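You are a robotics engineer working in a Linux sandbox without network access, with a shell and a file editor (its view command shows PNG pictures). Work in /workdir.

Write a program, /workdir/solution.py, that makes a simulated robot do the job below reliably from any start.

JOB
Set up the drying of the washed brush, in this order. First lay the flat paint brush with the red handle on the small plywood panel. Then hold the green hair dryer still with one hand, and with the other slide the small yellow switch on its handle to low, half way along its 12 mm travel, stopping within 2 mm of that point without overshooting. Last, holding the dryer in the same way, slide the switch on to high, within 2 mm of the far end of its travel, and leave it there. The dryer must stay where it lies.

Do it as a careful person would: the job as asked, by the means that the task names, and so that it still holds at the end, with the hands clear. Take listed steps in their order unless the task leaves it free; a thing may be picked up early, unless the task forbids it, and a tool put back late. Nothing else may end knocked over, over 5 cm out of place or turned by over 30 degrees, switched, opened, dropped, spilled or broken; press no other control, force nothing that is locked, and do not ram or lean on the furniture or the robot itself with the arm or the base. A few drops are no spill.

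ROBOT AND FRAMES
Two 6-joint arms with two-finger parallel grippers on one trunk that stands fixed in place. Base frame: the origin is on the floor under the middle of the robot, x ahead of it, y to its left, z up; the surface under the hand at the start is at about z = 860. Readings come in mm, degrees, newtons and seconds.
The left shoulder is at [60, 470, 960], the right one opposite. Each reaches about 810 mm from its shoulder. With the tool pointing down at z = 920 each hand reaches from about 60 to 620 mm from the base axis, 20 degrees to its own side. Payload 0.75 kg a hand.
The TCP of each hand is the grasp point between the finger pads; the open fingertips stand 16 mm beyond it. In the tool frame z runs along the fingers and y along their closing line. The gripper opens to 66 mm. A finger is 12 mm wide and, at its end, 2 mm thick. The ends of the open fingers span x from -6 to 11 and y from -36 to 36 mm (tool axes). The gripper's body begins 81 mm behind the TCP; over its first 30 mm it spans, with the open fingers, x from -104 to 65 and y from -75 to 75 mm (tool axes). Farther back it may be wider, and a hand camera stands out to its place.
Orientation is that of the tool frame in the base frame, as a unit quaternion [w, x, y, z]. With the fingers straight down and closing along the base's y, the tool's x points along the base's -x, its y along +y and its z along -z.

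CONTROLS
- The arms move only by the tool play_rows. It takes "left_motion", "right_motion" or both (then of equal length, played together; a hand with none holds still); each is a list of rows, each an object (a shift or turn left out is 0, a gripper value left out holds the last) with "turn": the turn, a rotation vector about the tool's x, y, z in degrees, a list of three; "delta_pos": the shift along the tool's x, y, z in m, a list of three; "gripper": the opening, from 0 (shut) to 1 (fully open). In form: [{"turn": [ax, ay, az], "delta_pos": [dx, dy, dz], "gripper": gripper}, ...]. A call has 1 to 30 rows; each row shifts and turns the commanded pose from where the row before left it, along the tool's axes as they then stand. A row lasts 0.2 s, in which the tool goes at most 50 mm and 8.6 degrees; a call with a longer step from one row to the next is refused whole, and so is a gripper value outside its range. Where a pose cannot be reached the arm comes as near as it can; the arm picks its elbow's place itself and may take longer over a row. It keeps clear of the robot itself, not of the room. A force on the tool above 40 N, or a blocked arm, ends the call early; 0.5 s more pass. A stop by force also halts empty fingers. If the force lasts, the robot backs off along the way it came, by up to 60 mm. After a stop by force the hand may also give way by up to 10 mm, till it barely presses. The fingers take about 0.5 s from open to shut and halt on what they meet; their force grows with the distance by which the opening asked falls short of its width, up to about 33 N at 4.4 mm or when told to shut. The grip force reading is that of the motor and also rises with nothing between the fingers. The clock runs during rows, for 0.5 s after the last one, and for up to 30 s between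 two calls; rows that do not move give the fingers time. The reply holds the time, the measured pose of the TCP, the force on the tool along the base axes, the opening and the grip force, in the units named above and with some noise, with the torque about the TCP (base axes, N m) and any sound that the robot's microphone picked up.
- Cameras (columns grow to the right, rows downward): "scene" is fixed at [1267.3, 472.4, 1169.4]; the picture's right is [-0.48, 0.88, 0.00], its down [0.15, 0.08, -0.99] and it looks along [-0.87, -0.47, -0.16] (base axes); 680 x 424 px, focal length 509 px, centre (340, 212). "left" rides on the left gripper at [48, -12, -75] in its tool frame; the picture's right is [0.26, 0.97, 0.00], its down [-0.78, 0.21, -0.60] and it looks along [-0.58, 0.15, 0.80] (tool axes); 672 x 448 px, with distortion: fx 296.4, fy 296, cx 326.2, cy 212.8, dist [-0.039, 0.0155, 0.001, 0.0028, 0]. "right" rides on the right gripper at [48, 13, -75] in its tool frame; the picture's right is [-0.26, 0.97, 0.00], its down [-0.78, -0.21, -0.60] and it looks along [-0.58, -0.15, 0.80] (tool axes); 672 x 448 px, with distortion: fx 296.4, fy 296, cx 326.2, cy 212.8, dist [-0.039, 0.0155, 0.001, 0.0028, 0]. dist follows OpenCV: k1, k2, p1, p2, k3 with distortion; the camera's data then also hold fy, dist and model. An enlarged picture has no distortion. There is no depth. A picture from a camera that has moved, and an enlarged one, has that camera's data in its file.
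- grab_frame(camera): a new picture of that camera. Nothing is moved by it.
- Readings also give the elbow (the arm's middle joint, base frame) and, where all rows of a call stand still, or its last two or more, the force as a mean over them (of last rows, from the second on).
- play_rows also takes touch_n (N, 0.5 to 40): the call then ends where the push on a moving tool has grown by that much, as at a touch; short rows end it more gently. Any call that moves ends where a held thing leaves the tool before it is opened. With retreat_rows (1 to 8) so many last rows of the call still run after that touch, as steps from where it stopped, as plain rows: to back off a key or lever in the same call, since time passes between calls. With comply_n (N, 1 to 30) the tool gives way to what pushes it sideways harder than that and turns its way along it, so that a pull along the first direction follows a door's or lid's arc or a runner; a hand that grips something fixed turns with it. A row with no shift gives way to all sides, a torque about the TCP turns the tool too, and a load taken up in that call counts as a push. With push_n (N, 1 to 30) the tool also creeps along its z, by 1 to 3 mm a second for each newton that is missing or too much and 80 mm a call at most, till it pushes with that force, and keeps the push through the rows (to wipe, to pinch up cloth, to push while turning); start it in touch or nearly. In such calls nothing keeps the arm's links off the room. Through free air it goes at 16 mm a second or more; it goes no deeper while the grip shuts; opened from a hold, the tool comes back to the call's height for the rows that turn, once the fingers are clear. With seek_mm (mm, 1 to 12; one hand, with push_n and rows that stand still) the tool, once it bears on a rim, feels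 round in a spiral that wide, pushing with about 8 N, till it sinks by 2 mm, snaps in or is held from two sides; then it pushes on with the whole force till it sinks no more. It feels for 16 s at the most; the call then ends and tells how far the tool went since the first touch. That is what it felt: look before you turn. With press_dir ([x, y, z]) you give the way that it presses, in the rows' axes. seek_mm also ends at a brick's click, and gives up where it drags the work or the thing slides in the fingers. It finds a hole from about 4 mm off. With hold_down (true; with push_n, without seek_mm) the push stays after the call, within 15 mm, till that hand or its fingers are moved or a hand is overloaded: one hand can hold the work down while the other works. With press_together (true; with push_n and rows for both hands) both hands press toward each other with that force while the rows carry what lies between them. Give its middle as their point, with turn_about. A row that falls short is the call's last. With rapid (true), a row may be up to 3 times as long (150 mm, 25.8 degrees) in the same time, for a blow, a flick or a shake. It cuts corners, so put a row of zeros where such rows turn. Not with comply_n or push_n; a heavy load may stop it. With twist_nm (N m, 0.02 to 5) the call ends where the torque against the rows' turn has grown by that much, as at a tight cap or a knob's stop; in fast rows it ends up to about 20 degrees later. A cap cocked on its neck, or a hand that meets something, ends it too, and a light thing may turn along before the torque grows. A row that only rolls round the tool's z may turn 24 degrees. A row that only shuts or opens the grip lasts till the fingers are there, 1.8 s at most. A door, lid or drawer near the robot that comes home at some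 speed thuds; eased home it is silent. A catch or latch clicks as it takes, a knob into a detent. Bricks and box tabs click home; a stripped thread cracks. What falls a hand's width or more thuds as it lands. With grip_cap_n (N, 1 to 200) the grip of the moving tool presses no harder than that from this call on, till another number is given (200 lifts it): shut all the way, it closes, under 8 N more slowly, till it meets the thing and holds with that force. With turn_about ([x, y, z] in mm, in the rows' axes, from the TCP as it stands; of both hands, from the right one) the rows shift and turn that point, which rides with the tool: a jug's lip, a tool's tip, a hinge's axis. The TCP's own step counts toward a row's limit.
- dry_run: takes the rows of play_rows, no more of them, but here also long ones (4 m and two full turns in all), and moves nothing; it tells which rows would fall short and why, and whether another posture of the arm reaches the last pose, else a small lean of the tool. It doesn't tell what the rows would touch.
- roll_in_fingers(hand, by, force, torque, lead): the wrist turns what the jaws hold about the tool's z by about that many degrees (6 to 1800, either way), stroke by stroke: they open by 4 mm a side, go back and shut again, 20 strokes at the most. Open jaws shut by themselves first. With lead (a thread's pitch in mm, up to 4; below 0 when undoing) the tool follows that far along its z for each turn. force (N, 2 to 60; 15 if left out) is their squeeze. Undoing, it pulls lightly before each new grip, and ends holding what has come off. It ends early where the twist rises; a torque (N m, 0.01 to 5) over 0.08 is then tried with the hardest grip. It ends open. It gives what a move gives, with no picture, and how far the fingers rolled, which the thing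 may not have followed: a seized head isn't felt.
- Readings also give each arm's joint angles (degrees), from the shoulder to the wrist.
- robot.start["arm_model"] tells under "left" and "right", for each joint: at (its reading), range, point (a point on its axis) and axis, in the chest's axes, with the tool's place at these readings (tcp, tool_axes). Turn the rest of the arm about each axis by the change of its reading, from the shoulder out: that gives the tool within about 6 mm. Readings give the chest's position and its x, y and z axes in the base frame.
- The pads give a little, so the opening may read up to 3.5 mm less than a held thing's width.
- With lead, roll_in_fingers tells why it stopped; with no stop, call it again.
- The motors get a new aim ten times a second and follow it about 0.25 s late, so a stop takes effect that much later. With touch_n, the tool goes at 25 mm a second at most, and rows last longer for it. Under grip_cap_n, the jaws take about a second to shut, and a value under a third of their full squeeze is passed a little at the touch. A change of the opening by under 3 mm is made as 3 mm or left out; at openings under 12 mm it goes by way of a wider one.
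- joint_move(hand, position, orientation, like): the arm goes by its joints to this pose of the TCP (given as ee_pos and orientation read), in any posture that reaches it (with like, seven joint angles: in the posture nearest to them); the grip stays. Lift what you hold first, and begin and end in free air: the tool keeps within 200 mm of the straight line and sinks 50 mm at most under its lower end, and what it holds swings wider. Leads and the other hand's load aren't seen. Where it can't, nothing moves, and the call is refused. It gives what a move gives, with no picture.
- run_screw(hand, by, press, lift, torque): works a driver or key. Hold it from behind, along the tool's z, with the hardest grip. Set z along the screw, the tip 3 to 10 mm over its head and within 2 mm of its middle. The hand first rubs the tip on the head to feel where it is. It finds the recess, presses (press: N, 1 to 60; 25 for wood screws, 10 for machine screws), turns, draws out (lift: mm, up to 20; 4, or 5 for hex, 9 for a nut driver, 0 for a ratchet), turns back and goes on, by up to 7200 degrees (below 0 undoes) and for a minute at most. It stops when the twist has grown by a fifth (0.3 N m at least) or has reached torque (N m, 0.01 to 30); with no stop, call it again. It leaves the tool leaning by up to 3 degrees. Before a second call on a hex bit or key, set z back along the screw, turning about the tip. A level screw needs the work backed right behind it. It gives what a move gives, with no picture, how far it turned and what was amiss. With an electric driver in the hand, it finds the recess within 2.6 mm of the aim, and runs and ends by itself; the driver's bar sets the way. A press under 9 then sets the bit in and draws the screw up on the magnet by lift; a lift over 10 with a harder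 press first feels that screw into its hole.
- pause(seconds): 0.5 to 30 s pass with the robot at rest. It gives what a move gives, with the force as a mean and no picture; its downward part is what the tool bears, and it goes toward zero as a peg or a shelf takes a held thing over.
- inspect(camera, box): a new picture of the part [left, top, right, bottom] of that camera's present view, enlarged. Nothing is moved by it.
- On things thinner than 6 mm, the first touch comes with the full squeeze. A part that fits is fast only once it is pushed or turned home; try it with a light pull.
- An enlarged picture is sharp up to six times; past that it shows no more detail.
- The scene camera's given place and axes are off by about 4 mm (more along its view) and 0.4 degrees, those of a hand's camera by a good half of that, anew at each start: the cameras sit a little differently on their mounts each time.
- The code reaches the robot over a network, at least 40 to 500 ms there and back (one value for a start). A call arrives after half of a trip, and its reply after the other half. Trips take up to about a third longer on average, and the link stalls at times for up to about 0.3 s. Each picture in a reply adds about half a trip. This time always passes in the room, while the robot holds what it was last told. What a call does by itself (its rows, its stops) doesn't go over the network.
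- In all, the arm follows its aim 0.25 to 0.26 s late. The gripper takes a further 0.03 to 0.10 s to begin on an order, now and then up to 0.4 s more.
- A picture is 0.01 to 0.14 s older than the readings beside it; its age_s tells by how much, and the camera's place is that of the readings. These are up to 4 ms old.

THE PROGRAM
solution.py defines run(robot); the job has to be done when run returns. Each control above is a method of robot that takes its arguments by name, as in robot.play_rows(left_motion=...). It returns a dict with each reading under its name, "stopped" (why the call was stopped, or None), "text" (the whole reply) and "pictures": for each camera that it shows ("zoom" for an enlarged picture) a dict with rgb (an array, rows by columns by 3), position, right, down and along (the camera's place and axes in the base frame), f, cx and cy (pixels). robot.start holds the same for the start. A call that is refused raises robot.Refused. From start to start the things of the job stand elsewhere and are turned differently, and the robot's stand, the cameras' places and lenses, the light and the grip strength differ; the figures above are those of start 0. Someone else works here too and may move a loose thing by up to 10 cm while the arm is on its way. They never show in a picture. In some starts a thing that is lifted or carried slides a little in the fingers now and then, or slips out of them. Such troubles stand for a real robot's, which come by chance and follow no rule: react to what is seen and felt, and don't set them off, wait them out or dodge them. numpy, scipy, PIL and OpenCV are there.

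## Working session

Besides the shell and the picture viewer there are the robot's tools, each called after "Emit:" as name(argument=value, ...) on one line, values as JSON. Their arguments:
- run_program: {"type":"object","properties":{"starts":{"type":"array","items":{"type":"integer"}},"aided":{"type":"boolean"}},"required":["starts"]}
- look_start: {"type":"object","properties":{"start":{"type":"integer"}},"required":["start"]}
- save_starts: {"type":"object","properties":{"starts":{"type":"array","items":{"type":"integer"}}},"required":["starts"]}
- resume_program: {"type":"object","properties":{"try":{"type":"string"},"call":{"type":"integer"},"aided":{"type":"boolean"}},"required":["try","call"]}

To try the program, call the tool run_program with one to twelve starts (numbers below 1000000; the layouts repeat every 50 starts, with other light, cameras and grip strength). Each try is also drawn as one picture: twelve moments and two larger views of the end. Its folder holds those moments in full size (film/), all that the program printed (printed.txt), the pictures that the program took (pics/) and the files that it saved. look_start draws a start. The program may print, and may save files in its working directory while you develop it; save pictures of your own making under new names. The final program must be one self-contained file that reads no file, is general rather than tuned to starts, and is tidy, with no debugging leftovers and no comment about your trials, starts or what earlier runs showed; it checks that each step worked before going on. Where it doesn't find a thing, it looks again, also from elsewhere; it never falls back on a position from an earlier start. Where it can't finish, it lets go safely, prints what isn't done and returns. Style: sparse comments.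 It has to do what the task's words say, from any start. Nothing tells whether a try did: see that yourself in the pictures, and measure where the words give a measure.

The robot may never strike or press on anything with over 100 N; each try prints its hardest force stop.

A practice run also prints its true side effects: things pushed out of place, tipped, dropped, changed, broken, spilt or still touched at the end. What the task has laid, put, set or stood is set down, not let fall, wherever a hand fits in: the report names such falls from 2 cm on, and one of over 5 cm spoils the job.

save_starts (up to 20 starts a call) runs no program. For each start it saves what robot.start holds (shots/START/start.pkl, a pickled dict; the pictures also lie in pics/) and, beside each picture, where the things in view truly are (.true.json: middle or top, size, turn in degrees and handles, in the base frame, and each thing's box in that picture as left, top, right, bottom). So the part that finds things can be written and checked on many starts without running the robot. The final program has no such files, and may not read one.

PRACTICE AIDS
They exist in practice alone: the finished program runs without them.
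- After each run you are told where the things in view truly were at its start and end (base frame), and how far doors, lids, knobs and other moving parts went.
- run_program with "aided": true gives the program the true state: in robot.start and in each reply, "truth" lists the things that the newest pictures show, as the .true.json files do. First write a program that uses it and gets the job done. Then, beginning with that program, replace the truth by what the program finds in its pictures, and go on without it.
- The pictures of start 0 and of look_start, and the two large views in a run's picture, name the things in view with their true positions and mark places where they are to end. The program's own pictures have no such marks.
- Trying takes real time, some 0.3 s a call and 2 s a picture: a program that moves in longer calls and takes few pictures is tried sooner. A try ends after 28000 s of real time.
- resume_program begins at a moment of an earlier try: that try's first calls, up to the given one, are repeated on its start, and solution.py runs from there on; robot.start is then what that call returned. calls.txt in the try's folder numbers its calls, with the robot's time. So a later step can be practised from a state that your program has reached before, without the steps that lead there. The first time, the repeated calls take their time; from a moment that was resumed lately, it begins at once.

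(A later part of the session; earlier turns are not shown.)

```bash
cd /workdir; cat src/e_room.py src/f_brush.py
```

```text
# ---------------------------------------------------------------- finding things and moving among them

class Robot:
    def __init__(self, robot):
        self.link = Link(robot)
        self.left, self.right = Arm(self.link, 'left'), Arm(self.link, 'right')
        self.left.other, self.right.other = self.right, self.left
        self.white = white_of(robot.start['pictures']['scene']['rgb'])
        self.brush = Thing('brush', BRUSH, 'red', 8)
        self.panel = Thing('panel', PANEL, 'wood', 18)
        self.dryer = Thing('dryer', DRYER, 'green', 47, DRYER_SLOPE, 8.6)
        self.doubt = np.diag([1.3, 1.2, 1.5, 3, 2.2, 2] * 2 + [0] * 6) ** 2  # of both arms' joint offsets and a thing's pose

    def dryer_balls(self):
        return moved_balls(self.dryer.pose, DRYER_BALLS)

    def room(self, balls, touching=()):
        """The least gap between an arm's balls and the room; the fingers may touch what is named."""
        gaps = {'table': balls[:, 2] - balls[:, 3] - TABLE,
                'far corner': box_gaps(balls, Pose(), (560, 390, 0), (2000, 2000, TABLE + 200))}
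        if self.dryer.pose:
            gaps['dryer'] = ball_gaps(balls, self.dryer_balls())
        if self.panel.pose:
            gaps['panel'] = box_gaps(balls, self.panel.pose, (-125, -100, -18), (125, 100, 17))
        return min(gap[2 * len(FINGER_BALLS) * (name in touching):].min() for name, gap in gaps.items())

    def go(self, arm, goal):
        """Swings to a posture, raising the arm on the way as far as it takes to keep clear."""
        others = arm.other.balls(held=arm.other.held)

        def gap(q):
            balls = arm.balls(q, held=arm.held)
            return min(self.room(balls), ball_gaps(balls, others).min())

        start, routes = arm.joints, []
        ends = gap(start), gap(goal)
        for first, last in sorted(itertools.product((0, 4, 8, 14, 22, 32), repeat=2), key=sum):
            route = [start, start - first * np.eye(6)[1], goal - last * np.eye(6)[1], goal]
            path = np.vstack([np.linspace(a, b, 2 + int(abs(a - b).max() / 5)) for a, b in zip(route, route[1:])])
            away = [abs(path - end).max(1) for end in (start, goal)]
            need = np.minimum(35, np.minimum(ends[0] + 1.5 * away[0], ends[1] + 1.5 * away[1]))
            routes.append((min(gap(q) - least for q, least in zip(path, need)), route))
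            if routes[-1][0] > -2:
                break
        spare, route = max(routes, key=lambda r: r[0])
        if spare < -20:
            raise Failed(f'there is no clear way for the {arm.name} arm')
        arm.swing([q for q, before in zip(route[1:], route) if (q != before).any()])

    def park(self, arm):
        goal = arm.solve(Pose((330, 470 * arm.side, TABLE + 240), rot(Y, 180)))
        if abs(arm.joints - goal)[:5].max() > 8:
            self.go(arm, np.r_[goal[:5], np.clip(arm.joints[5], -160, 160)])

    def calibrate(self, arm):
        """Rolls the hand on till both fingertips have shown against the bright table."""
        for roll in (30, -60, 90, -120, 150):
            if not arm.calibrated:
                self.go(arm, arm.joints + roll * np.eye(6)[5])
                arm.see()

    def withdraw(self, arm, width=OPEN):
        """Opens the hand and, if it is near anything, raises it a little so that it doesn't drag, and draws it back."""
        if arm.width < width - 1:
            arm.jaws(width)
        balls = arm.balls()
        if min(self.room(balls), ball_gaps(balls, arm.other.balls(held=arm.other.held)).min()) < 60:
            arm.play([arm.reading.shifted((12 if width else 30) * Z)], 10)
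            arm.nudge(-45 * arm.pose.R[:, 2] + 18 * Z)

    def hover(self, arm, point, distance, tried=()):
        """Brings the point into the part of the hand camera's picture that the fingers leave free."""
        ray, others, options = unit(arm.lens.R @ [0, -0.29, 1]), arm.other.balls(), []
        for lean, yaw in itertools.product((-20, 0, 15, 30, 45, 60), range(0, 360, 30)):
            R = rot(Z, heading(point - arm.shoulder)) @ rot(Y, -lean) @ rot(Z, yaw) @ DOWN
            for q in arm.postures([Pose(point - R @ (arm.lens.p + distance * ray), R)]) or ():
                balls = arm.balls(q)
                if min(self.room(balls), ball_gaps(balls, others).min()) > 40 and all((R @ ray) @ way < 0.94 for way in tried):
                    options.append((arm.strain(q) + 6 * (R @ ray)[2] + abs(q - arm.joints).max() / 150, q, R @ ray))
        if not options:
            raise Failed(f'the {arm.name} hand has no view of {point.round()}')
        _, q, way = min(options, key=lambda option: option[0])
        self.go(arm, q)
        return way

    def overview(self):
        view = View(self.link.picture('scene'), self.white)
        for arm in (self.left, self.right):
            view.hide_balls(arm.balls())
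        return view

    def spot(self, thing, view=None):
        """Finds a thing roughly: by the scene camera, or else by searching the table with the hands."""
        view = view or self.overview()
        fit = thing.find(view, 1, 6)
        thing.mark = fit and self.mark(view, thing, fit)
        for arm, y in itertools.product((self.right, self.left), (-50, 150, 350, 550)):
            if fit is None and not arm.held:
                self.park(arm.other)
                self.hover(arm, np.array([470, y * arm.side, TABLE]), 380)
                fit = thing.find(arm.see(), 4, 20)
        if fit is None:
            raise Failed(f'the {thing.name} is not to be seen')
        thing.pose = thing.resting(fit.pose)

    def mark(self, view, thing, fit):
        return view.on_plane(view.project(fit.pose.p), TABLE + thing.height)

    def has_moved(self, thing):
        """Asks the scene camera whether a thing has moved since it last saw it, and follows it if so."""
        view = self.overview()
        fit = thing.find(view, 1, 6)
        if fit is None or thing.mark is None:
            return False
        shift = self.mark(view, thing, fit) - thing.mark
        if np.linalg.norm(shift) < 12:
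            return False
        thing.pose, thing.mark = thing.resting(Pose(thing.pose.p + shift, fit.pose.R)), thing.mark + shift
        return True

    def look_at(self, arm, thing, distance):
        """Finds a thing with a hand camera, if need be from several sides; gives the view and the pose seen."""
        self.park(arm.other)
        tried = []
        for _ in range(3):
            tried.append(self.hover(arm, thing.pose(thing.middle), distance, tried))
            view = arm.see()
            fit = thing.find(view, 3, 15)
            if fit and np.linalg.norm((fit.pose(thing.middle) - thing.pose(thing.middle))[:2]) < 45:
                return view, fit.pose
            if fit:
                thing.pose, tried = thing.resting(fit.pose), []
            else:
                self.spot(thing)
        raise Failed(f'the {arm.name} hand does not see the {thing.name}')

    def assume(self, thing, seen):
        """Forgets all about a thing's pose but that it rests on the table."""
        thing.pose = thing.resting(seen)
        axes = np.kron(np.eye(2), rot(Z, thing.pose.yaw)) * [100, 100, 2, 0.4, 0.4 + thing.rock / 2, 30]
        self.doubt[12:] = self.doubt[:, 12:] = 0
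        self.doubt[12:, 12:] = axes @ axes.T

    def learn(self, arm, thing, seen):
        """Refines the joint offsets and the thing's pose from a sight of it, unless that is too far off."""
        slope = np.hstack([arm.slope(seen) * (arm is each) for each in (self.left, self.right)] + [-np.eye(6)])
        self.doubt[:12, :12] += 0.2 ** 2 * np.eye(12)
        weight = np.linalg.inv(slope @ self.doubt @ slope.T + np.diag([1.5, 1.5, 2, 0.8, 0.8, 0.8]) ** 2)
        miss, gain = seen.twist(thing.pose), self.doubt @ slope.T @ weight
        if miss @ weight @ miss > 35:
            return False
        left, right, own = np.split(gain @ miss, 3)
        self.left.offsets, self.right.offsets = self.left.offsets + left, self.right.offsets + right
        thing.pose = thing.pose.twisted(own)
        self.doubt -= gain @ slope @ self.doubt
        return True

    def survey(self, thing, distance, *arms):
        """Finds where a thing rests, which also shows how far the hands are from their readings."""
        for k, arm in enumerate(arms):
            seen = self.look_at(arm, thing, distance)[1]
            if not (k and self.learn(arm, thing, seen)):
                self.assume(thing, seen)
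                self.learn(arm, thing, seen)

    def look_round(self):
        view = self.overview()
        for thing in (self.dryer, self.panel):
            self.spot(thing, view)
        for arm in (self.left, self.right):
            self.calibrate(arm)
        self.survey(self.panel, 380, self.left)
        self.survey(self.dryer, 300, self.left, self.right)

    def track(self, arm, thing, seen, mm, degrees):
        """Refines the pose at which the hand sees a thing."""
        view, starts = arm.see(), [seen @ Pose(1.5 * mm * way) for way in (0 * X, X, -X, Y, -Y)]
        fits = [Fit(view, thing.shape, start, near(seen, mm, degrees), (1.5 * mm, mm, 4, 2.5, 1.5)) for start in starts]
        fit = max(fits, key=lambda fit: sum(fit.count.values()) - fit.pose.gap(seen)[0] / mm)
        switch = fit.shows('yellow', 15) and fit.shows('plate', 15, 0.4)
        if not (fit.shows(thing.colour, 15) or fit.shows(thing.colour, 35, 0.45) or switch):
            raise Failed(f'the {thing.name} is not where the {arm.name} hand saw it')
        return fit.pose


# ---------------------------------------------------------------- the brush

ENDS = {'handle': (-76, 0), 'ferrule': (36, 180)}  # place along the brush, and the side that the camera is on
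PLACES = (-92, -76, -60, -44, -30, 26, 36, 46, 70)
LEANS = (25, 18, 32, 38, 10, 2, -10)


def brush_grip(x, facing, lean, turn=0):
    """The tool in the brush's frame, leaning away from the camera's side, with its fingertips level with the underside."""
    R = rot(Z, facing + turn) @ rot(Y, -lean) @ DOWN
    return Pose((x, 0, 5 * abs(R[2, 0]) - 8) - R @ (3.7, 0, 16), R)


def way_in(grip):
    """Two poses from which the camera sees the brush, and the grip itself."""
    return [grip @ Pose((25, 0, -90)), grip @ Pose((10, 0, -30)), grip]


def finger_room(cord, x):
    """How far the cord keeps from the brush's flanks at a place for the fingers."""
    return np.maximum(abs(cord.imag) - half_width(x), 1.5 * (abs(cord.real - x) - 12)).min(-1)


def slides(brush, cord, balls):
    """Ways to slide the brush clear of the cord, past some balls, best first: cost, place for the fingers, and the move."""
    far, way, turn = (a.ravel() for a in np.meshgrid(range(20, 200, 20), range(0, 360, 20), range(-60, 61, 15)))
    shift, share = far * np.exp(1j * np.radians(way)), np.linspace(0, 1, 10)[:, None]
    moves = [Pose((s.real, s.imag, 0), rot(Z, t)) for s, t in zip(shift, turn)]

    def passing(places):
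        return (places - shift[:, None, None] * share) * np.exp(-1j * np.radians(turn)[:, None, None] * share)

    gaps, apart = brush_gaps(passing(cord)), (brush_gaps(passing(brush.inv(balls[:, :3]) @ [1, 1j, 0])) - balls[:, 3]).min(2)
    spine = np.outer((-100, 0, 100), X)
    inland = np.minimum([(335, -630), (385, -590), (335, -630)], brush(spine)[:, :2] - 3)
    on_table = np.array([((brush @ move)(spine)[:, :2] > inland).all() for move in moves])
    costs = (gaps < 3).any(1).sum(1) / 10 + far / 80 + abs(turn) / 60 + np.maximum(0, 35 - gaps[:, -1].min(1)) / 5
    costs += np.maximum(0, np.minimum(apart[:, 0], 25) - apart.min(1)) + 1e3 * ~on_table
    options = []
    for x in PLACES:
        room = finger_room(passing(cord), x)
        tight = np.maximum(0, 24 - room[0, 0]) ** 3 / 1000 + np.maximum(0, min(room[0, 0], 12) - room.min(1)) + 2 * (x > 50)
        options += [(costs[k] + tight[k], x, moves[k]) for k in np.argsort(costs + tight)[:20]]
    return sorted(options, key=lambda option: option[0])


class BrushJob:
    def __init__(self, robot):
        self.robot, self.brush, self.panel = robot, robot.brush, robot.panel
        self.left, self.right = robot.left, robot.right
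        self.end, self.laid, self.tangled = None, False, []

    def run(self):
        for _ in range(12):
            try:
                if not (self.left.held or self.right.held):
                    self.pick()
                if self.right.held:
                    self.hand_over()
                if self.left.held:
                    self.set_down()
                    return self.check_laid()
            except Failed as trouble:
                print(f'Brush: {trouble}.')
                self.recover()
        raise Failed('the brush could not be brought to the panel')

    def recover(self):
        for arm in (self.left, self.right):
            if arm.width < 8:
                arm.held = None
            if not arm.held:
                with contextlib.suppress(Failed):
                    self.robot.withdraw(arm)
                    self.robot.park(arm)

    def give_up(self):
        """Puts a brush that is still held back where it lay, and takes the hands away."""
        self.recover()
        for arm in (self.left, self.right):
            with contextlib.suppress(Failed):
                if arm.held:
                    goal = self.brush.pose @ arm.held.inv
                    for q in arm.postures([goal.shifted(45 * Z)]) or ():
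                        self.robot.go(arm, q)
                    self.release(arm, arm.pose.shifted((goal.p - arm.pose.p) * Z))

    def check_laid(self):
        for distance in (380, 300):
            view, panel = self.robot.look_at(self.left, self.panel, distance)
            self.panel.pose = self.brush.pose = self.panel.resting(panel)
            fit = self.brush.find(view, 2, 20)
            if fit and (abs(panel.inv(fit.pose([(-100, 0, 0), (100, 20, 0), (100, -20, 0)]))) < (128, 103, 35)).all():
                self.laid = True
                return
        raise Failed('the brush does not lie on the panel')

    def effort(self, arm, grip, *brushes):
        """The cost of a grip on the brush where it lies, and of keeping it at further poses of the brush."""
        postures = arm.postures(way_in(brushes[0] @ grip) + [brush @ grip for brush in brushes])
        if postures is None:
            return math.inf
        gap = min(self.robot.room(arm.balls(q, OPEN - 10), ('table', 'panel')) for q in postures)
        return max(map(arm.strain, postures)) + max(0, 30 - gap) / 6 if gap > 6 else math.inf

    def grips(self, arm, brush, cord):
        """Ways to lift the brush that don't take the cord along, best first: cost, end and grip."""
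        options = []
        for end, (x, facing) in ENDS.items():
            if brush_gaps(cord).min() > 6 and finger_room(cord, x) > 14:
                for lean, turn in itertools.product(LEANS, (0, -8, 8)):
                    grip = brush_grip(x, facing, lean, turn)
                    options.append((self.effort(arm, grip, brush) + abs(lean - 22) / 8 + abs(turn) / 3 + (x > 0), end, grip))
        return sorted((option for option in options if option[0] < math.inf), key=lambda option: option[0])

    def pick(self):
        self.robot.spot(self.brush)
        for arm in (self.left, self.right) if self.brush.pose.p[1] > -120 else (self.right,):
            view, self.brush.pose = self.robot.look_at(arm, self.brush, 390)
            cord = find_cord(view, self.brush.pose, self.robot.dryer.pose)
            for _, end, grip in self.grips(arm, self.brush.pose, cord)[:25]:
                if self.placings(grip.inv) if arm is self.left else self.meeting(end, grip.inv):
                    self.take(arm, end, self.straddle(arm, ENDS[end][0], grip))
                    arm.nudge(45 * Z, pace=10)
                    return self.check(arm)
            if brush_gaps(cord).min() < 20 and self.slide_clear(arm, cord):
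                return
        raise Failed('neither hand has a way to take the brush')

    def slide_clear(self, arm, cord):
        """Slides the brush along the table, away from the cord; tells whether the hand had a way to."""
        brush, best = self.brush.pose, (100,)
        for cost, x, move in slides(brush, cord, self.robot.dryer_balls()):
            cost += 3 * self.tangled.count(x)
            if cost < best[0] and self.grips(arm, brush @ move, np.array([1000j])):
                for facing, lean in itertools.product((0, 180), LEANS):
                    grip = brush_grip(x, facing, lean)
                    more = self.effort(arm, grip, brush, brush @ move) + abs(lean - 22) / 12
                    best = min(best, (cost + more, x, grip, move), key=lambda option: option[0])
        if len(best) == 1:
            return False
        _, x, grip, move = best
        seen = self.straddle(arm, x, grip)
        self.shut(arm, x)
        opening, before = min(OPEN, arm.width + 14), arm.pose
        arm.nudge(12 * Z)
        arm.play([seen @ Pose().twisted(share * Pose().twist(move)) @ seen.inv @ arm.aim for share in np.linspace(0, 1, 6)], 6, 3)
        self.release(arm, arm.pose.shifted((before.p - arm.pose.p) * Z), opening)
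        return True

    def straddle(self, arm, x, grip):
        """Brings the fingers down on both sides of the brush, inside the cord if that is near; gives the pose seen."""
        robot, seen = self.robot, self.brush.pose
        robot.go(arm, arm.postures(way_in(seen @ grip))[0])
        for pose, mm in zip(way_in(grip), (8, 4)):
            arm.settle(seen @ pose, 3)
            seen = robot.track(arm, self.brush, seen, mm, 1.5)
        if not np.less(seen.gap(self.brush.pose), (25, 10)).all():
            raise Failed('the brush has been moved')
        room = finger_room(find_cord(arm.see(), seen, robot.dryer.pose), x)
        arm.jaws(min(OPEN, 2 * half_width(x) + np.clip(room - 2, 4, 20)))
        arm.settle((seen @ grip).shifted(28 * Z), 2.5 if room > 12 else 1)
        if arm.lower(seen @ grip, 6, 6):
            arm.nudge(6 * Z)
        if room < 25:
            cord = find_cord(arm.see(), arm.pose @ grip.inv, robot.dryer.pose)
            if ((abs(cord.real - x) < 5) & (abs(cord.imag) < arm.width / 2)).any():
                self.tangled.append(x)
                raise Failed('the cord lies between the fingers')
        return seen

    def shut(self, arm, x):
        arm.jaws(0)
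        if not -6 < arm.width - 2 * half_width(x) < 4:
            raise Failed(f'the {arm.name} hand has missed the brush')

    def take(self, arm, end, seen):
        self.shut(arm, ENDS[end][0])
        self.end, arm.held = end, arm.pose.inv @ seen

    def check(self, arm):
        if arm.width < 8:
            raise Failed(f'the brush has slipped out of the {arm.name} hand')

    def takings(self, end, brush, giving):
        """Ways for the left hand to take an end of the brush from the right one: cost, first posture and grip."""
        left, others = self.left, self.right.balls(giving, OPEN)
        for lean in (10, 16, 22, 28, 34, 42):
            grip = brush_grip(*ENDS[end], lean)
            postures = left.postures(way_in(brush @ grip))
            if postures:
                balls = np.vstack([left.balls(q, OPEN) for q in postures])
                gap, apart = self.robot.room(balls), ball_gaps(balls, others).min()
                if gap > 5 and apart > 10:
                    tight = max(0, 40 - apart) / 6 + max(0, 25 - gap) / 2 + max(0, 65 - postures[0][2]) / 12
                    yield max(map(left.strain, postures)) + tight + abs(lean - 22) / 12, postures[0], grip

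    def meeting(self, end, held):
        """The lowest good place for the left hand to take the other end: the postures of both arms, and that end."""
        other, options = next(name for name in ENDS if name != end), []
        for z in range(50, 160, 15):
            for x, y, turn in itertools.product((370, 420, 470), (-60, 0, 60, 120), (-20, 0, 20)):
                brush = Pose((x, y, TABLE + z), rot(Z, 90 + ENDS[end][1] + turn))
                giving = self.right.postures([brush @ held.inv, (brush @ held.inv).back(60)])
                if giving and self.robot.room(self.right.balls(giving[0], OPEN, held)) > 25:
                    cost = max(map(self.right.strain, giving)) + abs(x - 430) / 100 + z / 40
                    takings = self.takings(other, brush, giving[0])
                    options += [(cost + more, giving[0], taking, other) for more, taking, _ in takings]
            best = min(options, key=lambda option: option[0], default=None)
            if best and best[0] < 2 + z / 40:
                break
        return best and best[1:]

    def hand_over(self):
        robot, left, right = self.robot, self.left, self.right
        plan = self.meeting(self.end, right.held)
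        if plan is None:
            raise Failed('there is no place for the hands to meet')
        giving, taking, end = plan
        robot.go(right, giving)
        right.settle(right.tool(giving), 5)
        self.check(right)
        robot.go(left, taking)
        seen = robot.track(left, self.brush, right.pose @ right.held, 12, 3)
        right.held = right.pose.inv @ seen
        options = list(self.takings(end, seen, right.joints))
        if not options:
            raise Failed('the left hand cannot reach the brush')
        grip = min(options, key=lambda option: option[0])[2]
        for pose in way_in(grip)[:2]:
            left.settle(seen @ pose, 3)
            seen = robot.track(left, self.brush, seen, 5, 2)
        self.check(right)
        left.settle((seen @ grip).back(-2), 1.5)
        self.take(left, end, seen)
        right.held = None
        robot.withdraw(right)
        robot.park(right)
        self.check(left)

    def placings(self, held):
        """Poses of the left hand that lay the brush in the middle of the panel, best first."""
        options = []
        for facing, turn in itertools.product((0, 180), range(-36, 37, 12)):
            goal = self.panel.pose @ Pose(8 * Z, rot(Z, facing + turn)) @ held.inv
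            postures = self.left.postures([goal.shifted(45 * Z), goal, goal.back(70)])
            if postures:
                gap = min(self.robot.room(self.left.balls(q, OPEN), ('panel',)) for q in postures)
                if gap > 8:
                    cost = max(map(self.left.strain, postures)) + abs(turn) / 20 + max(0, 35 - gap) / 6
                    options.append((cost + abs(postures[0] - self.left.joints).max() / 150, goal, postures[0]))
        return sorted(options, key=lambda option: option[0])

    def set_down(self):
        robot, arm = self.robot, self.left
        for _ in range(3):
            options = self.placings(arm.held)
            if not options:
                raise Failed('the left hand cannot reach the panel')
            _, goal, start = options[0]
            robot.go(arm, start)
            self.check(arm)
            if not robot.has_moved(self.panel):
                break
        arm.settle(goal.shifted(40 * Z), 5)
        self.release(arm, goal)

    def release(self, arm, goal, opening=OPEN):
        arm.lower(goal, 6, 15)
        arm.nudge(5 * Z)
        arm.held = None
        self.robot.withdraw(arm, opening)
        self.robot.park(arm)
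        arm.jaws(OPEN)
```

```bash
cd /workdir; cat src/g_switch.py src/h_main.py dev/e5.py dev/dbg.py
```

```text
# ---------------------------------------------------------------- the switch

CATCH, LOW, HIGH = 3.5, 6.0, 12.0
TIP_HEIGHT, RUN_UP, ASTRIDE, GRIP_STEP = 3.0, 4.0, 44.0, 3.1


class Hold:
    """A way to hold the dryer: the tool in its frame, and the width that the fingers pinch (0 if they press down, shut)."""

    def __init__(self, cost, tool, width):
        self.cost, self.tool, self.width, self.opening = cost, tool, width, width and OPEN

    def way_in(self, dryer):
        pose = dryer @ self.tool
        if self.width:
            return [pose.back(90), pose.back(40), pose]
        return [pose.back(60).shifted(45 * Z), pose.shifted(40 * Z), pose]


def holds(arm, dryer):
    for facing, lean, roll in itertools.product((0, 180), range(-20, 71, 10), range(-45, 46, 15)):
        R = rot(X, roll) @ rot(Y, -lean) @ rot(Z, facing) @ DOWN
        yield Hold(abs(lean - 30) / 40 + abs(roll) / 40 + facing / 180, Pose((-106, BARREL_Y, BARREL_Z) - R @ (3.7, 0, 5), R), 54)
    for facing, lean, roll in itertools.product((90, -90), range(10, 61, 10), (-16, -8, 0, 8, 16)):
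        R = rot(Y, roll) @ rot(X, lean) @ rot(Z, facing) @ DOWN
        yield Hold(1 + abs(lean - 35) / 40 + abs(roll) / 15, Pose((0, -70, BARREL_Z) - R @ (3.7, 0, 6), R), 38)
    for cost, top in press_points(arm, dryer):
        for aside, lean, facing in itertools.product((-50, -25, 0, 25, 50), (20, 35, 50, 60, 68, 74, 79), range(0, 360, 90)):
            R = rot(Z, heading(top - arm.shoulder) + aside) @ rot(Y, -lean) @ rot(Z, facing) @ DOWN
            low = min(fingers(0, 0)[0][2] @ R.T, key=lambda point: point[2])
            tip = np.r_[(R @ (3.7, 0, 16))[:2], low[2]]
            blind = facing == 180 and lean > 60
            yield Hold(7 + cost + lean / 50 + (facing > 0) + 6 * blind, dryer.inv @ Pose(top - tip, R), 0)


def press_points(arm, dryer):
    """Places on top of the dryer; a press costs more where it rocks the dryer or bears on the barrel's flank."""
    firm = (-110, -30) if dryer.R[2, 0] > 0.07 else (-20, 25)
    flank = unit(dryer.R[:, 1] * [1, 1, 0]) * np.sign(dryer.inv(arm.shoulder)[1] - BARREL_Y)
    for x, off in [(x, 0) for x in (26, 10, -12, -35, -60, -85, -118)] + [(26, 0.3), (-120, 0.35)]:
        radius = np.interp(x, *np.transpose(BARREL[::-1]))
        rocks = np.clip(max(firm[0] - x, x - firm[1]) / 5, 0, 6)
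        yield rocks + 8 * off, dryer((x, BARREL_Y, BARREL_Z)) + radius * unit(Z + off * flank)
    yield 1, dryer((0, -76, 0))


class Push:
    """A way to stand astride the switch, so that the finger behind it pushes as the grip closes while the arm rests."""

    def __init__(self, facing, yaw, pitch, aside):
        R = rot(Z, yaw) @ rot(X, pitch) @ rot(Y, aside) @ rot(Z, facing) @ DOWN
        self.side, self.opening, self.narrowest = -np.sign(R[1, 1]), ASTRIDE, 15 + abs(yaw) / 6
        finger = np.vstack([fingers(0, d, d)[int(self.side < 0)][2] for d in range(8)])
        height = finger @ R[2] - min(finger @ R[2])
        low = finger[height < 3.5] @ R.T
        self.lead = np.array([low[:, 0].mean(), low[:, 1].max(), low[:, 2].min()]) @ R
        stroke = -self.side * R[:, 1]
        at = (0, SWITCH_BACK, TIP_HEIGHT) - RUN_UP * stroke - 4 * stroke * [1, 0, 1]
        self.tool = Pose(at - R @ self.tip(ASTRIDE), R)
        points = self.tool(np.vstack([cloud for d in range(0, 64, 6) for _, _, cloud in fingers(ASTRIDE, d, d)]))
        radius = np.interp(points[:, 0], *np.transpose(BARREL[::-1]))
        self.gap = min(np.hypot(points[:, 1] - BARREL_Y, points[:, 2] - BARREL_Z) - radius)
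        steep = unit(self.tool((48, 0, -75)))[2]
        self.cost = (yaw / 16) ** 2 + pitch / 5 + (aside / 30) ** 2 + max(0, 0.7 - steep) * 8 + max(0, 8 - self.gap) / 2

    def tip(self, width):
        return self.lead + self.side * width / 2 * Y

    def way_in(self, dryer):
        return [(dryer @ self.tool).back(mm) for mm in (95, 40, 0)]


PUSHES = [push for push in itertools.starmap(Push, itertools.product(
    (0, 180), range(-24, 25, 8), (0, 5, 10), range(-56, 57, 8))) if push.gap > 3]


class SwitchJob:
    def __init__(self, robot):
        self.robot, self.dryer = robot, robot.dryer
        self.holder = self.slider = self.hold = self.push = self.seen = None
        self.slide, self.width, self.low, self.high = 0.0, ASTRIDE, None, None
        self.failed, self.flank = [], []

    def run(self):
        for _ in range(6):
            try:
                self.plan()
                self.take_hold()
                self.reach_switch()
                if self.low is None:
                    self.set_low()
                self.set_high()
                return
            except Failed as trouble:
                print(f'Switch: {trouble}.')
                if self.holder:
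                    self.failed.append(self.push if self.slider.width < OPEN - 5 else self.hold)
            finally:
                self.let_go()
        raise Failed('the switch could not be set')

    def let_go(self):
        if self.holder:
            for arm, width in ((self.slider, ASTRIDE - 4), (self.holder, self.hold.opening)):
                attempt(lambda: self.robot.withdraw(arm, width))
                attempt(lambda: self.robot.park(arm))
                arm.jaws(OPEN)
        self.holder = self.slider = None

    def plan(self):
        """Looks at the dryer with both hands, so that they agree on its place, and shares out the work."""
        robot, dryer = self.robot, self.dryer
        robot.spot(dryer)
        robot.survey(dryer, 300, robot.right, robot.left)
        options = [option for arm in (robot.left, robot.right) for option in self.pairs(arm)]
        if not options:
            raise Failed('the two hands cannot both reach the dryer')
        _, self.holder, self.hold, self.push = min(options, key=lambda option: option[0])
        self.slider = self.holder.other

    def feasible(self, arm, ways):
        """The ways that an arm can take, best first, with their costs and the arm's balls along them."""
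        options = []
        for way in ways:
            postures = arm.postures(way.way_in(self.dryer.pose))
            if postures:
                balls = [arm.balls(q, way.opening) for q in postures]
                gap = min(self.robot.room(each, ('dryer',)) for each in balls)
                if gap > 5:
                    restless = isinstance(way, Push) * max(0, 42 - postures[-1][2]) / 4
                    again = sum(np.less(way.tool.gap(other.tool), (20, 20)).all() for other in self.failed)
                    cost = way.cost + max(map(arm.strain, postures)) + max(0, 20 - gap) / 5 + restless + 2 * again
                    options.append((cost, way, balls))
        return sorted(options, key=lambda option: option[0])

    def pairs(self, holder):
        pushes = self.feasible(holder.other, PUSHES)[:150]
        if pushes:
            swept = np.vstack([np.vstack(balls) for _, _, balls in pushes])
            for cost, hold, balls in self.feasible(holder, holds(holder, self.dryer.pose))[:150]:
                apart = ball_gaps(swept, balls[-1]).reshape(len(pushes), -1).min(1)
                costs = cost + np.array([option[0] for option in pushes]) + np.maximum(0, 40 - apart) / 6 + 1e3 * (apart < 15)
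                if costs.min() < 1e3:
                    yield costs.min(), holder, hold, pushes[costs.argmin()][1]

    def take_hold(self):
        robot, arm, hold = self.robot, self.holder, self.hold
        robot.park(self.slider)
        seen = self.dryer.pose
        robot.go(arm, arm.postures(hold.way_in(seen))[0])
        seen = robot.track(arm, self.dryer, seen, 8, 2)
        arm.settle(hold.way_in(seen)[1], 3)
        seen = robot.track(arm, self.dryer, seen, 4, 1)
        if hold.width:
            arm.settle(seen @ hold.tool, 1.2)
            arm.jaws(0, 16)
            self.check_hold()
        else:
            arm.jaws(0)
            arm.settle(hold.way_in(seen)[1], 2)
            if not arm.lower(seen @ hold.tool, 7, 22):
                raise Failed('the fingers do not bear on the dryer')

    def check_hold(self):
        if abs(self.holder.width - self.hold.width) > 7:
            raise Failed('the fingers do not hold the dryer')

    def reach_switch(self):
        robot, arm, push = self.robot, self.slider, self.push
        self.seen = self.dryer.pose
        self.grip(ASTRIDE)
        robot.go(arm, arm.postures(push.way_in(self.seen))[0])
        self.seen = robot.track(arm, self.dryer, self.seen, 8, 2)
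        self.watch(7)
        arm.settle(push.way_in(self.seen)[1], 3)
        self.watch(4)

    def step_up(self, closer):
        """Sets the pushing fingertip a little behind the switch, lower than its top, with no push stored in the arm."""
        arm, push = self.slider, self.push
        self.grip(ASTRIDE - closer - (self.slide if self.low else 0))
        goal = push.tool.shifted((ASTRIDE - self.width) / 2 * Y)
        for back, mm in ((14, 2.5), (0, 1.8), (0, 1.5), (0, 1.5)):
            arm.settle((self.seen @ goal).back(back), mm)
            self.watch(4)
            x, y, z = self.tip() - goal(push.tip(self.width))
            if abs(x) < 2.5 and abs(y) < 2.5 and z < 2:
                break
        else:
            raise Failed('the finger does not get behind the switch')
        forward = unit(self.seen.R[:, 1] * [1, 1, 0])
        stored = (arm.aim.p - arm.reading.p) @ forward
        if stored > 3:
            arm.nudge((2 - stored) * forward)
            self.watch(4)

    def watch(self, reach):
        """Measures the dryer's pose and the switch's travel in an enlarged picture."""
        view = self.slider.see(self.seen(block((-26, 26), (-14, 34), (0,))))
        wide = self.width > ASTRIDE - 5
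        prior = near(self.seen, 4, (1 if wide else 0.1, 1, 1))
        for astray in (0, 5, -5) if wide else (0,):
            fit = Fit(view, DRYER, self.seen @ Pose(astray * Y), prior, (reach, reach / 2), self.slide)
            fits = [Fit(view, DRYER, fit.pose, prior, (2, 1, 0.5), slide) for slide in (fit.slide, 0, 4, 8, 12)]
            fit = max(fits, key=lambda fit: fit.count.get('yellow', 0) + fit.count.get('plate', 0))
            plate = fit.shows('plate', 12, 0.5) or fit.shows('plate', 30, 0.35) or not wide
            if fit.shows('yellow', 12) and plate and -1 < fit.slide < HIGH + 2:
                shift = self.creep(view, fit)
                self.seen, self.slide = fit.pose @ Pose(shift * Y), fit.slide - shift
                return
        raise Failed('the switch is not in sight')

    def creep(self, view, fit):
        """While the fingers hide both ends of the switch's plate, the barrel's flank tells how far the dryer gives way."""
        x, y, _ = np.vstack([pair[0] for pair in fit.pairs]).T
        ends_show = ((abs(y - 7) > 18.9) & (abs(x) < 7.9)).sum() > 2
        if ends_show:
            points = fit.pose.inv(np.vstack([part[1] for part in outline(view, DRYER, fit.pose, fit.slide)]))
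            self.flank = points[(points[:, 1] > 38) & (abs(points[:, 0]) > 20.5)]
        if not len(self.flank):
            return 0
        shifts, clear = flank_shifts(view, fit.pose, self.flank)
        if ends_show:
            self.flank = (self.flank + shifts[:, None] * Y)[clear]
        return 0 if ends_show or clear.sum() < 2 else np.median(shifts[clear])

    def tip(self):
        return self.seen.inv(self.slider.pose(self.push.tip(self.width)))

    def gap(self):
        return SWITCH_BACK + self.slide - self.tip()[1]

    def grip(self, width):
        if abs(width - self.slider.width) > 1.5:
            self.slider.jaws(width)
        self.width = width

    def push_to(self, least, lunge=0):
        """Closes the grip by its smallest steps, looking after each, till the switch is that far."""
        self.check_hold()
        start, step = self.seen, max(self.gap() + min(self.gap(), GRIP_STEP), GRIP_STEP)
        for _ in range(5 if lunge else 12):
            if self.slide > least or self.seen.gap(start)[0] > 8 or self.gap() < -5:
                break
            if lunge:
                self.slider.nudge(lunge * self.seen.R[:, 1])
            if self.width - GRIP_STEP >= self.push.narrowest:
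                self.grip(max(self.width - step, self.push.narrowest))
            elif not lunge:
                break
            step = GRIP_STEP
            self.watch(4)

    def let_rest(self):
        ahead = self.tip()[1] + self.width / 2 - self.push.tool(self.push.tip(0))[1]
        self.grip(max(ASTRIDE - 2 * max(ahead, 0), min(self.width + 7, ASTRIDE)))
        self.robot.link.call('pause', seconds=2.5)
        self.watch(4)

    def ease_to_low(self):
        """Eases off once the switch is over its catch, since the push stored in the arm would fling it past low."""
        for _ in range(3):
            self.push_to(LOW - 1.1 if self.slide > CATCH else CATCH + 0.2)
            if not CATCH < self.slide < LOW - 1.1:
                break
            self.grip(self.width + 7)
            self.watch(4)

    def set_low(self):
        for closer in (0, 1.5, 2.5, 1, 3):
            self.step_up(closer)
            self.ease_to_low()
            self.let_rest()
            if self.slide > LOW - 1.4:
                self.low = self.slide
                print(f'The switch rests at {self.low:.1f} mm.')
                return
        raise Failed('the switch does not stay at low')

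    def set_high(self):
        for least in (9, 10, 11):
            if self.slide < HIGH - 1.2:
                if self.tip()[2] > TIP_HEIGHT + 2 or least > 9:
                    self.step_up(0)
                self.push_to(least, 1.5)
                self.let_rest()
        self.grip(ASTRIDE - 4)
        self.slider.nudge(-30 * self.slider.pose.R[:, 2])
        self.watch(4)
        if self.slide < HIGH - 1.7:
            raise Failed('the switch does not stay at high')
        self.high = self.slide
        print(f'The switch rests at {self.high:.1f} mm.')


# ---------------------------------------------------------------- the job

def run(robot):
    robot = Robot(robot)
    brush, switch = BrushJob(robot), SwitchJob(robot)
    try:
        attempt(robot.look_round)
        brush.run()
        switch.run()
    except Failed as trouble:
        print(f'Stopped, as {trouble}.')
        brush.give_up()
    steps = {'the brush on the panel': brush.laid, 'the switch to low': switch.low and abs(switch.low - LOW) <= 2,
             'the switch to high': switch.high}
    undone = [step for step, done in steps.items() if not done]
    print(f'Not done: {", ".join(undone)}.' if undone else 'Done: the brush lies on the panel and the dryer runs on high.')


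# ---------------------------------------------------------------- experiment
import random
def run(robot):
    rng = random.Random(int(robot.start['right_ee_pos'][0] * 10 + robot.start['left_ee_pos'][1] * 1000))
    hand, share = rng.choice([('right', 0.6), ('right', 0.8), ('right', 1.0), ('left', 0.05), ('left', 0.4), ('left', 0.7)])
    done = []
    _swing = Arm.swing
    def swing(self, postures):
        if self.held and self.name == hand and not done:
            done.append(1)
            route = np.array([self.joints] + list(postures)); L = np.r_[0, np.cumsum(abs(np.diff(route, axis=0))[:, :3].max(1) + 1e-3)]
            at = share * L[-1]
            _swing(self, [q for q, l in zip(route[1:], L[1:]) if l < at] + [np.array([np.interp(at, L, route[:, j]) for j in range(6)])])
            print('DROP', hand, share, (self.pose @ self.held).p)
            self.jaws(OPEN); self.jaws(0)
            raise Failed('dropped')
        _swing(self, postures)
    Arm.swing = swing
    robot = Robot(robot)
    brush = BrushJob(robot)
    try:
        attempt(robot.look_round)
        brush.run()
    except Failed as e:
        print('Stopped', e); brush.give_up()
import pickle, time
np.set_printoptions(precision=1, suppress=True, linewidth=200)
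LOG, TRUTH, BRIEF = [], {}, []
import builtins
_DBG = open('dbg.txt', 'w')
def print(*a, **k):
    builtins.print(*a, file=_DBG, flush=True)
    if not str(a[0]).startswith(' ') or 'stopped' in str(a[0]): BRIEF.append('c%d ' % NCALL[0] + ' '.join(map(str, a))[:200])
_call = Link.call
NCALL = [0]
def _logged(self, name, **kw):
    r = _call(self, name, **kw); NCALL[0] += 1
    TRUTH.update({t['name']: t for t in r.get('truth', [])})
    if r.get('stopped'): print('   [stopped]', NCALL[0], r['stopped'][:90])
    if 'sound' in r.get('text', '').lower() or 'heard' in r.get('text', '').lower(): print('   [sound]', NCALL[0], [l for l in r['text'].split('\n') if 'sound' in l.lower() or 'heard' in l.lower()])
    if r.get('pictures'):
        pic = dict(list(r['pictures'].values())[0]); pic['jpg'] = cv2.imencode('.jpg', pic.pop('rgb'), [1, 97])[1]
        LOG.append(dict(cam=kw['camera'], zoom=name == 'inspect', pic=pic, state={k: v for k, v in self.last.items() if k not in ('pictures', 'text', 'truth', 'arm_model')}, truth=dict(TRUTH)))
    return r
Link.call = _logged
def true_poses(T):
    out={}
    if 'paint brush' in T: b=T['paint brush']; out['brush']=Pose(b['centre'],rot(Z,b['yaw']))
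    if 'plywood painting panel' in T: b=T['plywood painting panel']; out['panel']=Pose(np.add(b['centre'],[0,0,9]),rot(Z,b['yaw']))
    if 'hair dryer' in T:
        b=T['hair dryer']; rock=0 if b['tilt']<=8 else math.sqrt(b['tilt']**2-7.8**2)
        R=rot(Z,b['yaw'])@rot(X,7.7)@rot(Y,-rock); out['dryer']=Pose(np.array(b['centre'])+R@[41.6,-13,16],R)
    return out
_init = Link.__init__
def _init2(self, robot):
    _init(self, robot); TRUTH.update({t['name']: t for t in robot.start.get('truth', [])})
Link.__init__ = _init2
def _draw(view, shape, fit):
    im = (255 * (np.clip(view.sharp, 0, 255) / 255.) ** 0.75).astype(np.uint8); im[view.hidden > 0] = im[view.hidden > 0] // 2 + np.array([0, 0, 60], np.uint8)
    if fit:
        for c, P, n in outline(view, shape, fit.pose, fit.slide):
            for u in view.project(P): cv2.circle(im, tuple(int(k) for k in u * 8), 6, (255, 0, 255), -1, cv2.LINE_AA, 3)
    return im
NFIT = [0]
def _report(tag, name, view, shape, fit):
    NFIT[0] += 1
    cv2.imwrite('f%03d_%s_%s.jpg' % (NFIT[0], tag, name), _draw(view, shape, fit)[..., ::-1])
    t = true_poses(TRUTH).get(name)
    if fit is None: print('  f%03d c%d %s %s NONE' % (NFIT[0], NCALL[0], tag, name)); return
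    if view.f > 500 and name == 'dryer' and tag == 'fit' and min(fit.share.get('yellow', 0), fit.share.get('plate', 0)) > 0.65: return
    print('  f%03d c%d %s %s' % (NFIT[0], NCALL[0], tag, name), fit.pose.p, '%.1f' % fit.pose.yaw, 'up', np.degrees(fit.pose.R[2, :2]), 'err', t and t.twist(fit.pose), {k: (v, round(fit.share[k], 2)) for k, v in fit.count.items()}, flush=True)
_find = Thing.find
INFIND = [0]
def _find2(self, view, *a):
    INFIND[0] = 1
    try: f = _find(self, view, *a)
    finally: INFIND[0] = 0
    _report('find', self.name, view, self.shape, f); return f
Thing.find = _find2
_fit = Fit.__init__
FITS = []
def _fit2(self, view, shape, *a, **k):
    _fit(self, view, shape, *a, **k)
    name = 'brush' if shape is BRUSH else 'dryer' if shape is DRYER else 'panel' if shape is PANEL else None
    if name and not INFIND[0]: FITS.append((name, view, shape, self))
Fit.__init__ = _fit2
def _reporting(cls, name):
    f = getattr(cls, name)
    def g(self, *a, **k):
        FITS.clear(); r = None
        try:
            r = f(self, *a, **k); return r
        finally:
            pose = r or getattr(self, 'seen', None)
            if FITS: _report('fit', *max(FITS, key=lambda t: 1e4 * (t[3].pose is pose) + sum(t[3].count.values())))
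    setattr(cls, name, g)
_reporting(Robot, 'track'); _reporting(SwitchJob, 'watch')
def _trace(cls, name, after=None):
    f = getattr(cls, name)
    def g(self, *a, **k):
        t = time.process_time(); c = NCALL[0]
        r = f(self, *a, **k)
        print(' %s c%d-%d %.1fs' % (name, c, NCALL[0], time.process_time() - t), after(self, r, *a, **k) if after else '', flush=True)
        return r
    setattr(cls, name, g)
_trace(Arm, 'settle', lambda s, r, goal, *a, **k: f'{s.name} miss {s.pose.twist(goal)} lag {s.aim.twist(s.reading)[:3]}')
_trace(Arm, 'lower', lambda s, r, *a, **k: f'{s.name} {r} tip {s.pose([3.7, 0, 16])} F {s.read("force")}')
_trace(Arm, 'jaws', lambda s, r, *a, **k: f'{s.name} {a} w {s.width} F {s.read("grip_force")}')
_trace(Robot, 'learn', lambda s, r, arm, t, seen: f'{r} {arm.name} {t.name} L {s.left.offsets} R {s.right.offsets} up {np.degrees(t.pose.R[2, :2])} err {true_poses(TRUTH).get(t.name, Pose()).twist(t.pose)} lens {arm.lens.p} {arm.calibrated}')
_trace(Robot, 'go', lambda s, r, arm, q: f'{arm.name} {q} miss {arm.pose.twist(arm.tool(q))[:3]} w {arm.width}')
def _sw(s, r, *a):
    t = TRUTH.get('hair dryer switch', {}); d = TRUTH.get('hair dryer', {})
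    return f"w {s.width:.1f}/{s.slider.width} tip {s.tip()} s {s.slide:.2f} true {t.get('now')} off {s.tip()[1] - s.slide:.1f} dryer {d.get('centre')} {d.get('yaw')} {d.get('tilt')}"
_trace(SwitchJob, 'watch', _sw)
_trace(SwitchJob, 'plan', lambda s, r: f'holder {s.holder.name} w {s.hold.width} cost {s.hold.cost:.1f} at {s.hold.tool.p} z {s.hold.tool.R[:, 2]} push {s.push.cost:.1f} x {s.push.tool.R[:, 0]} z {s.push.tool.R[:, 2]}')
_trace(SwitchJob, 'push_to', lambda s, r, *a: len(a) == 1 and BRIEF.append('(%.1f)' % s.slide))
_trace(SwitchJob, 'let_rest', lambda s, r, *a: BRIEF.append('s=%.1f/%s' % (s.slide, TRUTH.get('hair dryer switch', {}).get('now'))))
_trace(SwitchJob, 'take_hold', lambda s, r: BRIEF.append('hold %s %d/%.0f' % (s.holder.name, s.hold.width, s.holder.width)))
_trace(BrushJob, 'check_laid', lambda s, r: BRIEF.append('laid c%d' % NCALL[0]))
_slides = slides
def slides(*a):
    r = _slides(*a); print('  slides', [(round(c, 1), x, m.p[:2].round(), round(m.yaw)) for c, x, m in r[:3]]); return r
_straddle = BrushJob.straddle
def straddle(self, arm, x, grip):
    print('  straddle', x, grip.R[:, 2]); r = _straddle(self, arm, x, grip); BRIEF.append('x%d/%.0f' % (x, arm.width)); return r
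BrushJob.straddle = straddle
_trace(BrushJob, 'slide_clear', lambda s, r, *a: (BRIEF.append('slid' if r else 'NOSLIDE'), r))
_trace(BrushJob, 'take', lambda s, r, arm, end, seen: (BRIEF.append(f'{arm.name} {end}'), f'{arm.name} {end} in hand {arm.held.inv([3.7, 0, 16])}', 'true', arm.pose([3.7, 0, 16]) - true_poses(TRUTH).get('brush', Pose()).p))
_cord = find_cord
def find_cord(view, brush, dryer):
    C = _cord(view, brush, dryer); im = _draw(view, BRUSH, None); NFIT[0] += 1
    for u in view.project(brush(np.c_[C.real, C.imag, 0 * C.real][1:])): cv2.circle(im, tuple(int(k) for k in np.clip(u, -1e4, 1e4) * 8), 10, (0, 255, 0), -1, cv2.LINE_AA, 3)
    cv2.imwrite('f%03d_cord.jpg' % NFIT[0], im[..., ::-1]); print('  f%03d cord gap %.1f' % (NFIT[0], brush_gaps(C).min()), {x: round(float(finger_room(C, x))) for x in PLACES})
    if brush_gaps(C).min() < 40: BRIEF.append('g%.0f' % brush_gaps(C).min())
    return C
_run = run
def run(robot):
    try: _run(robot)
    finally:
        pickle.dump(LOG, open('log.pkl', 'wb')); builtins.print(' | '.join(BRIEF))
```

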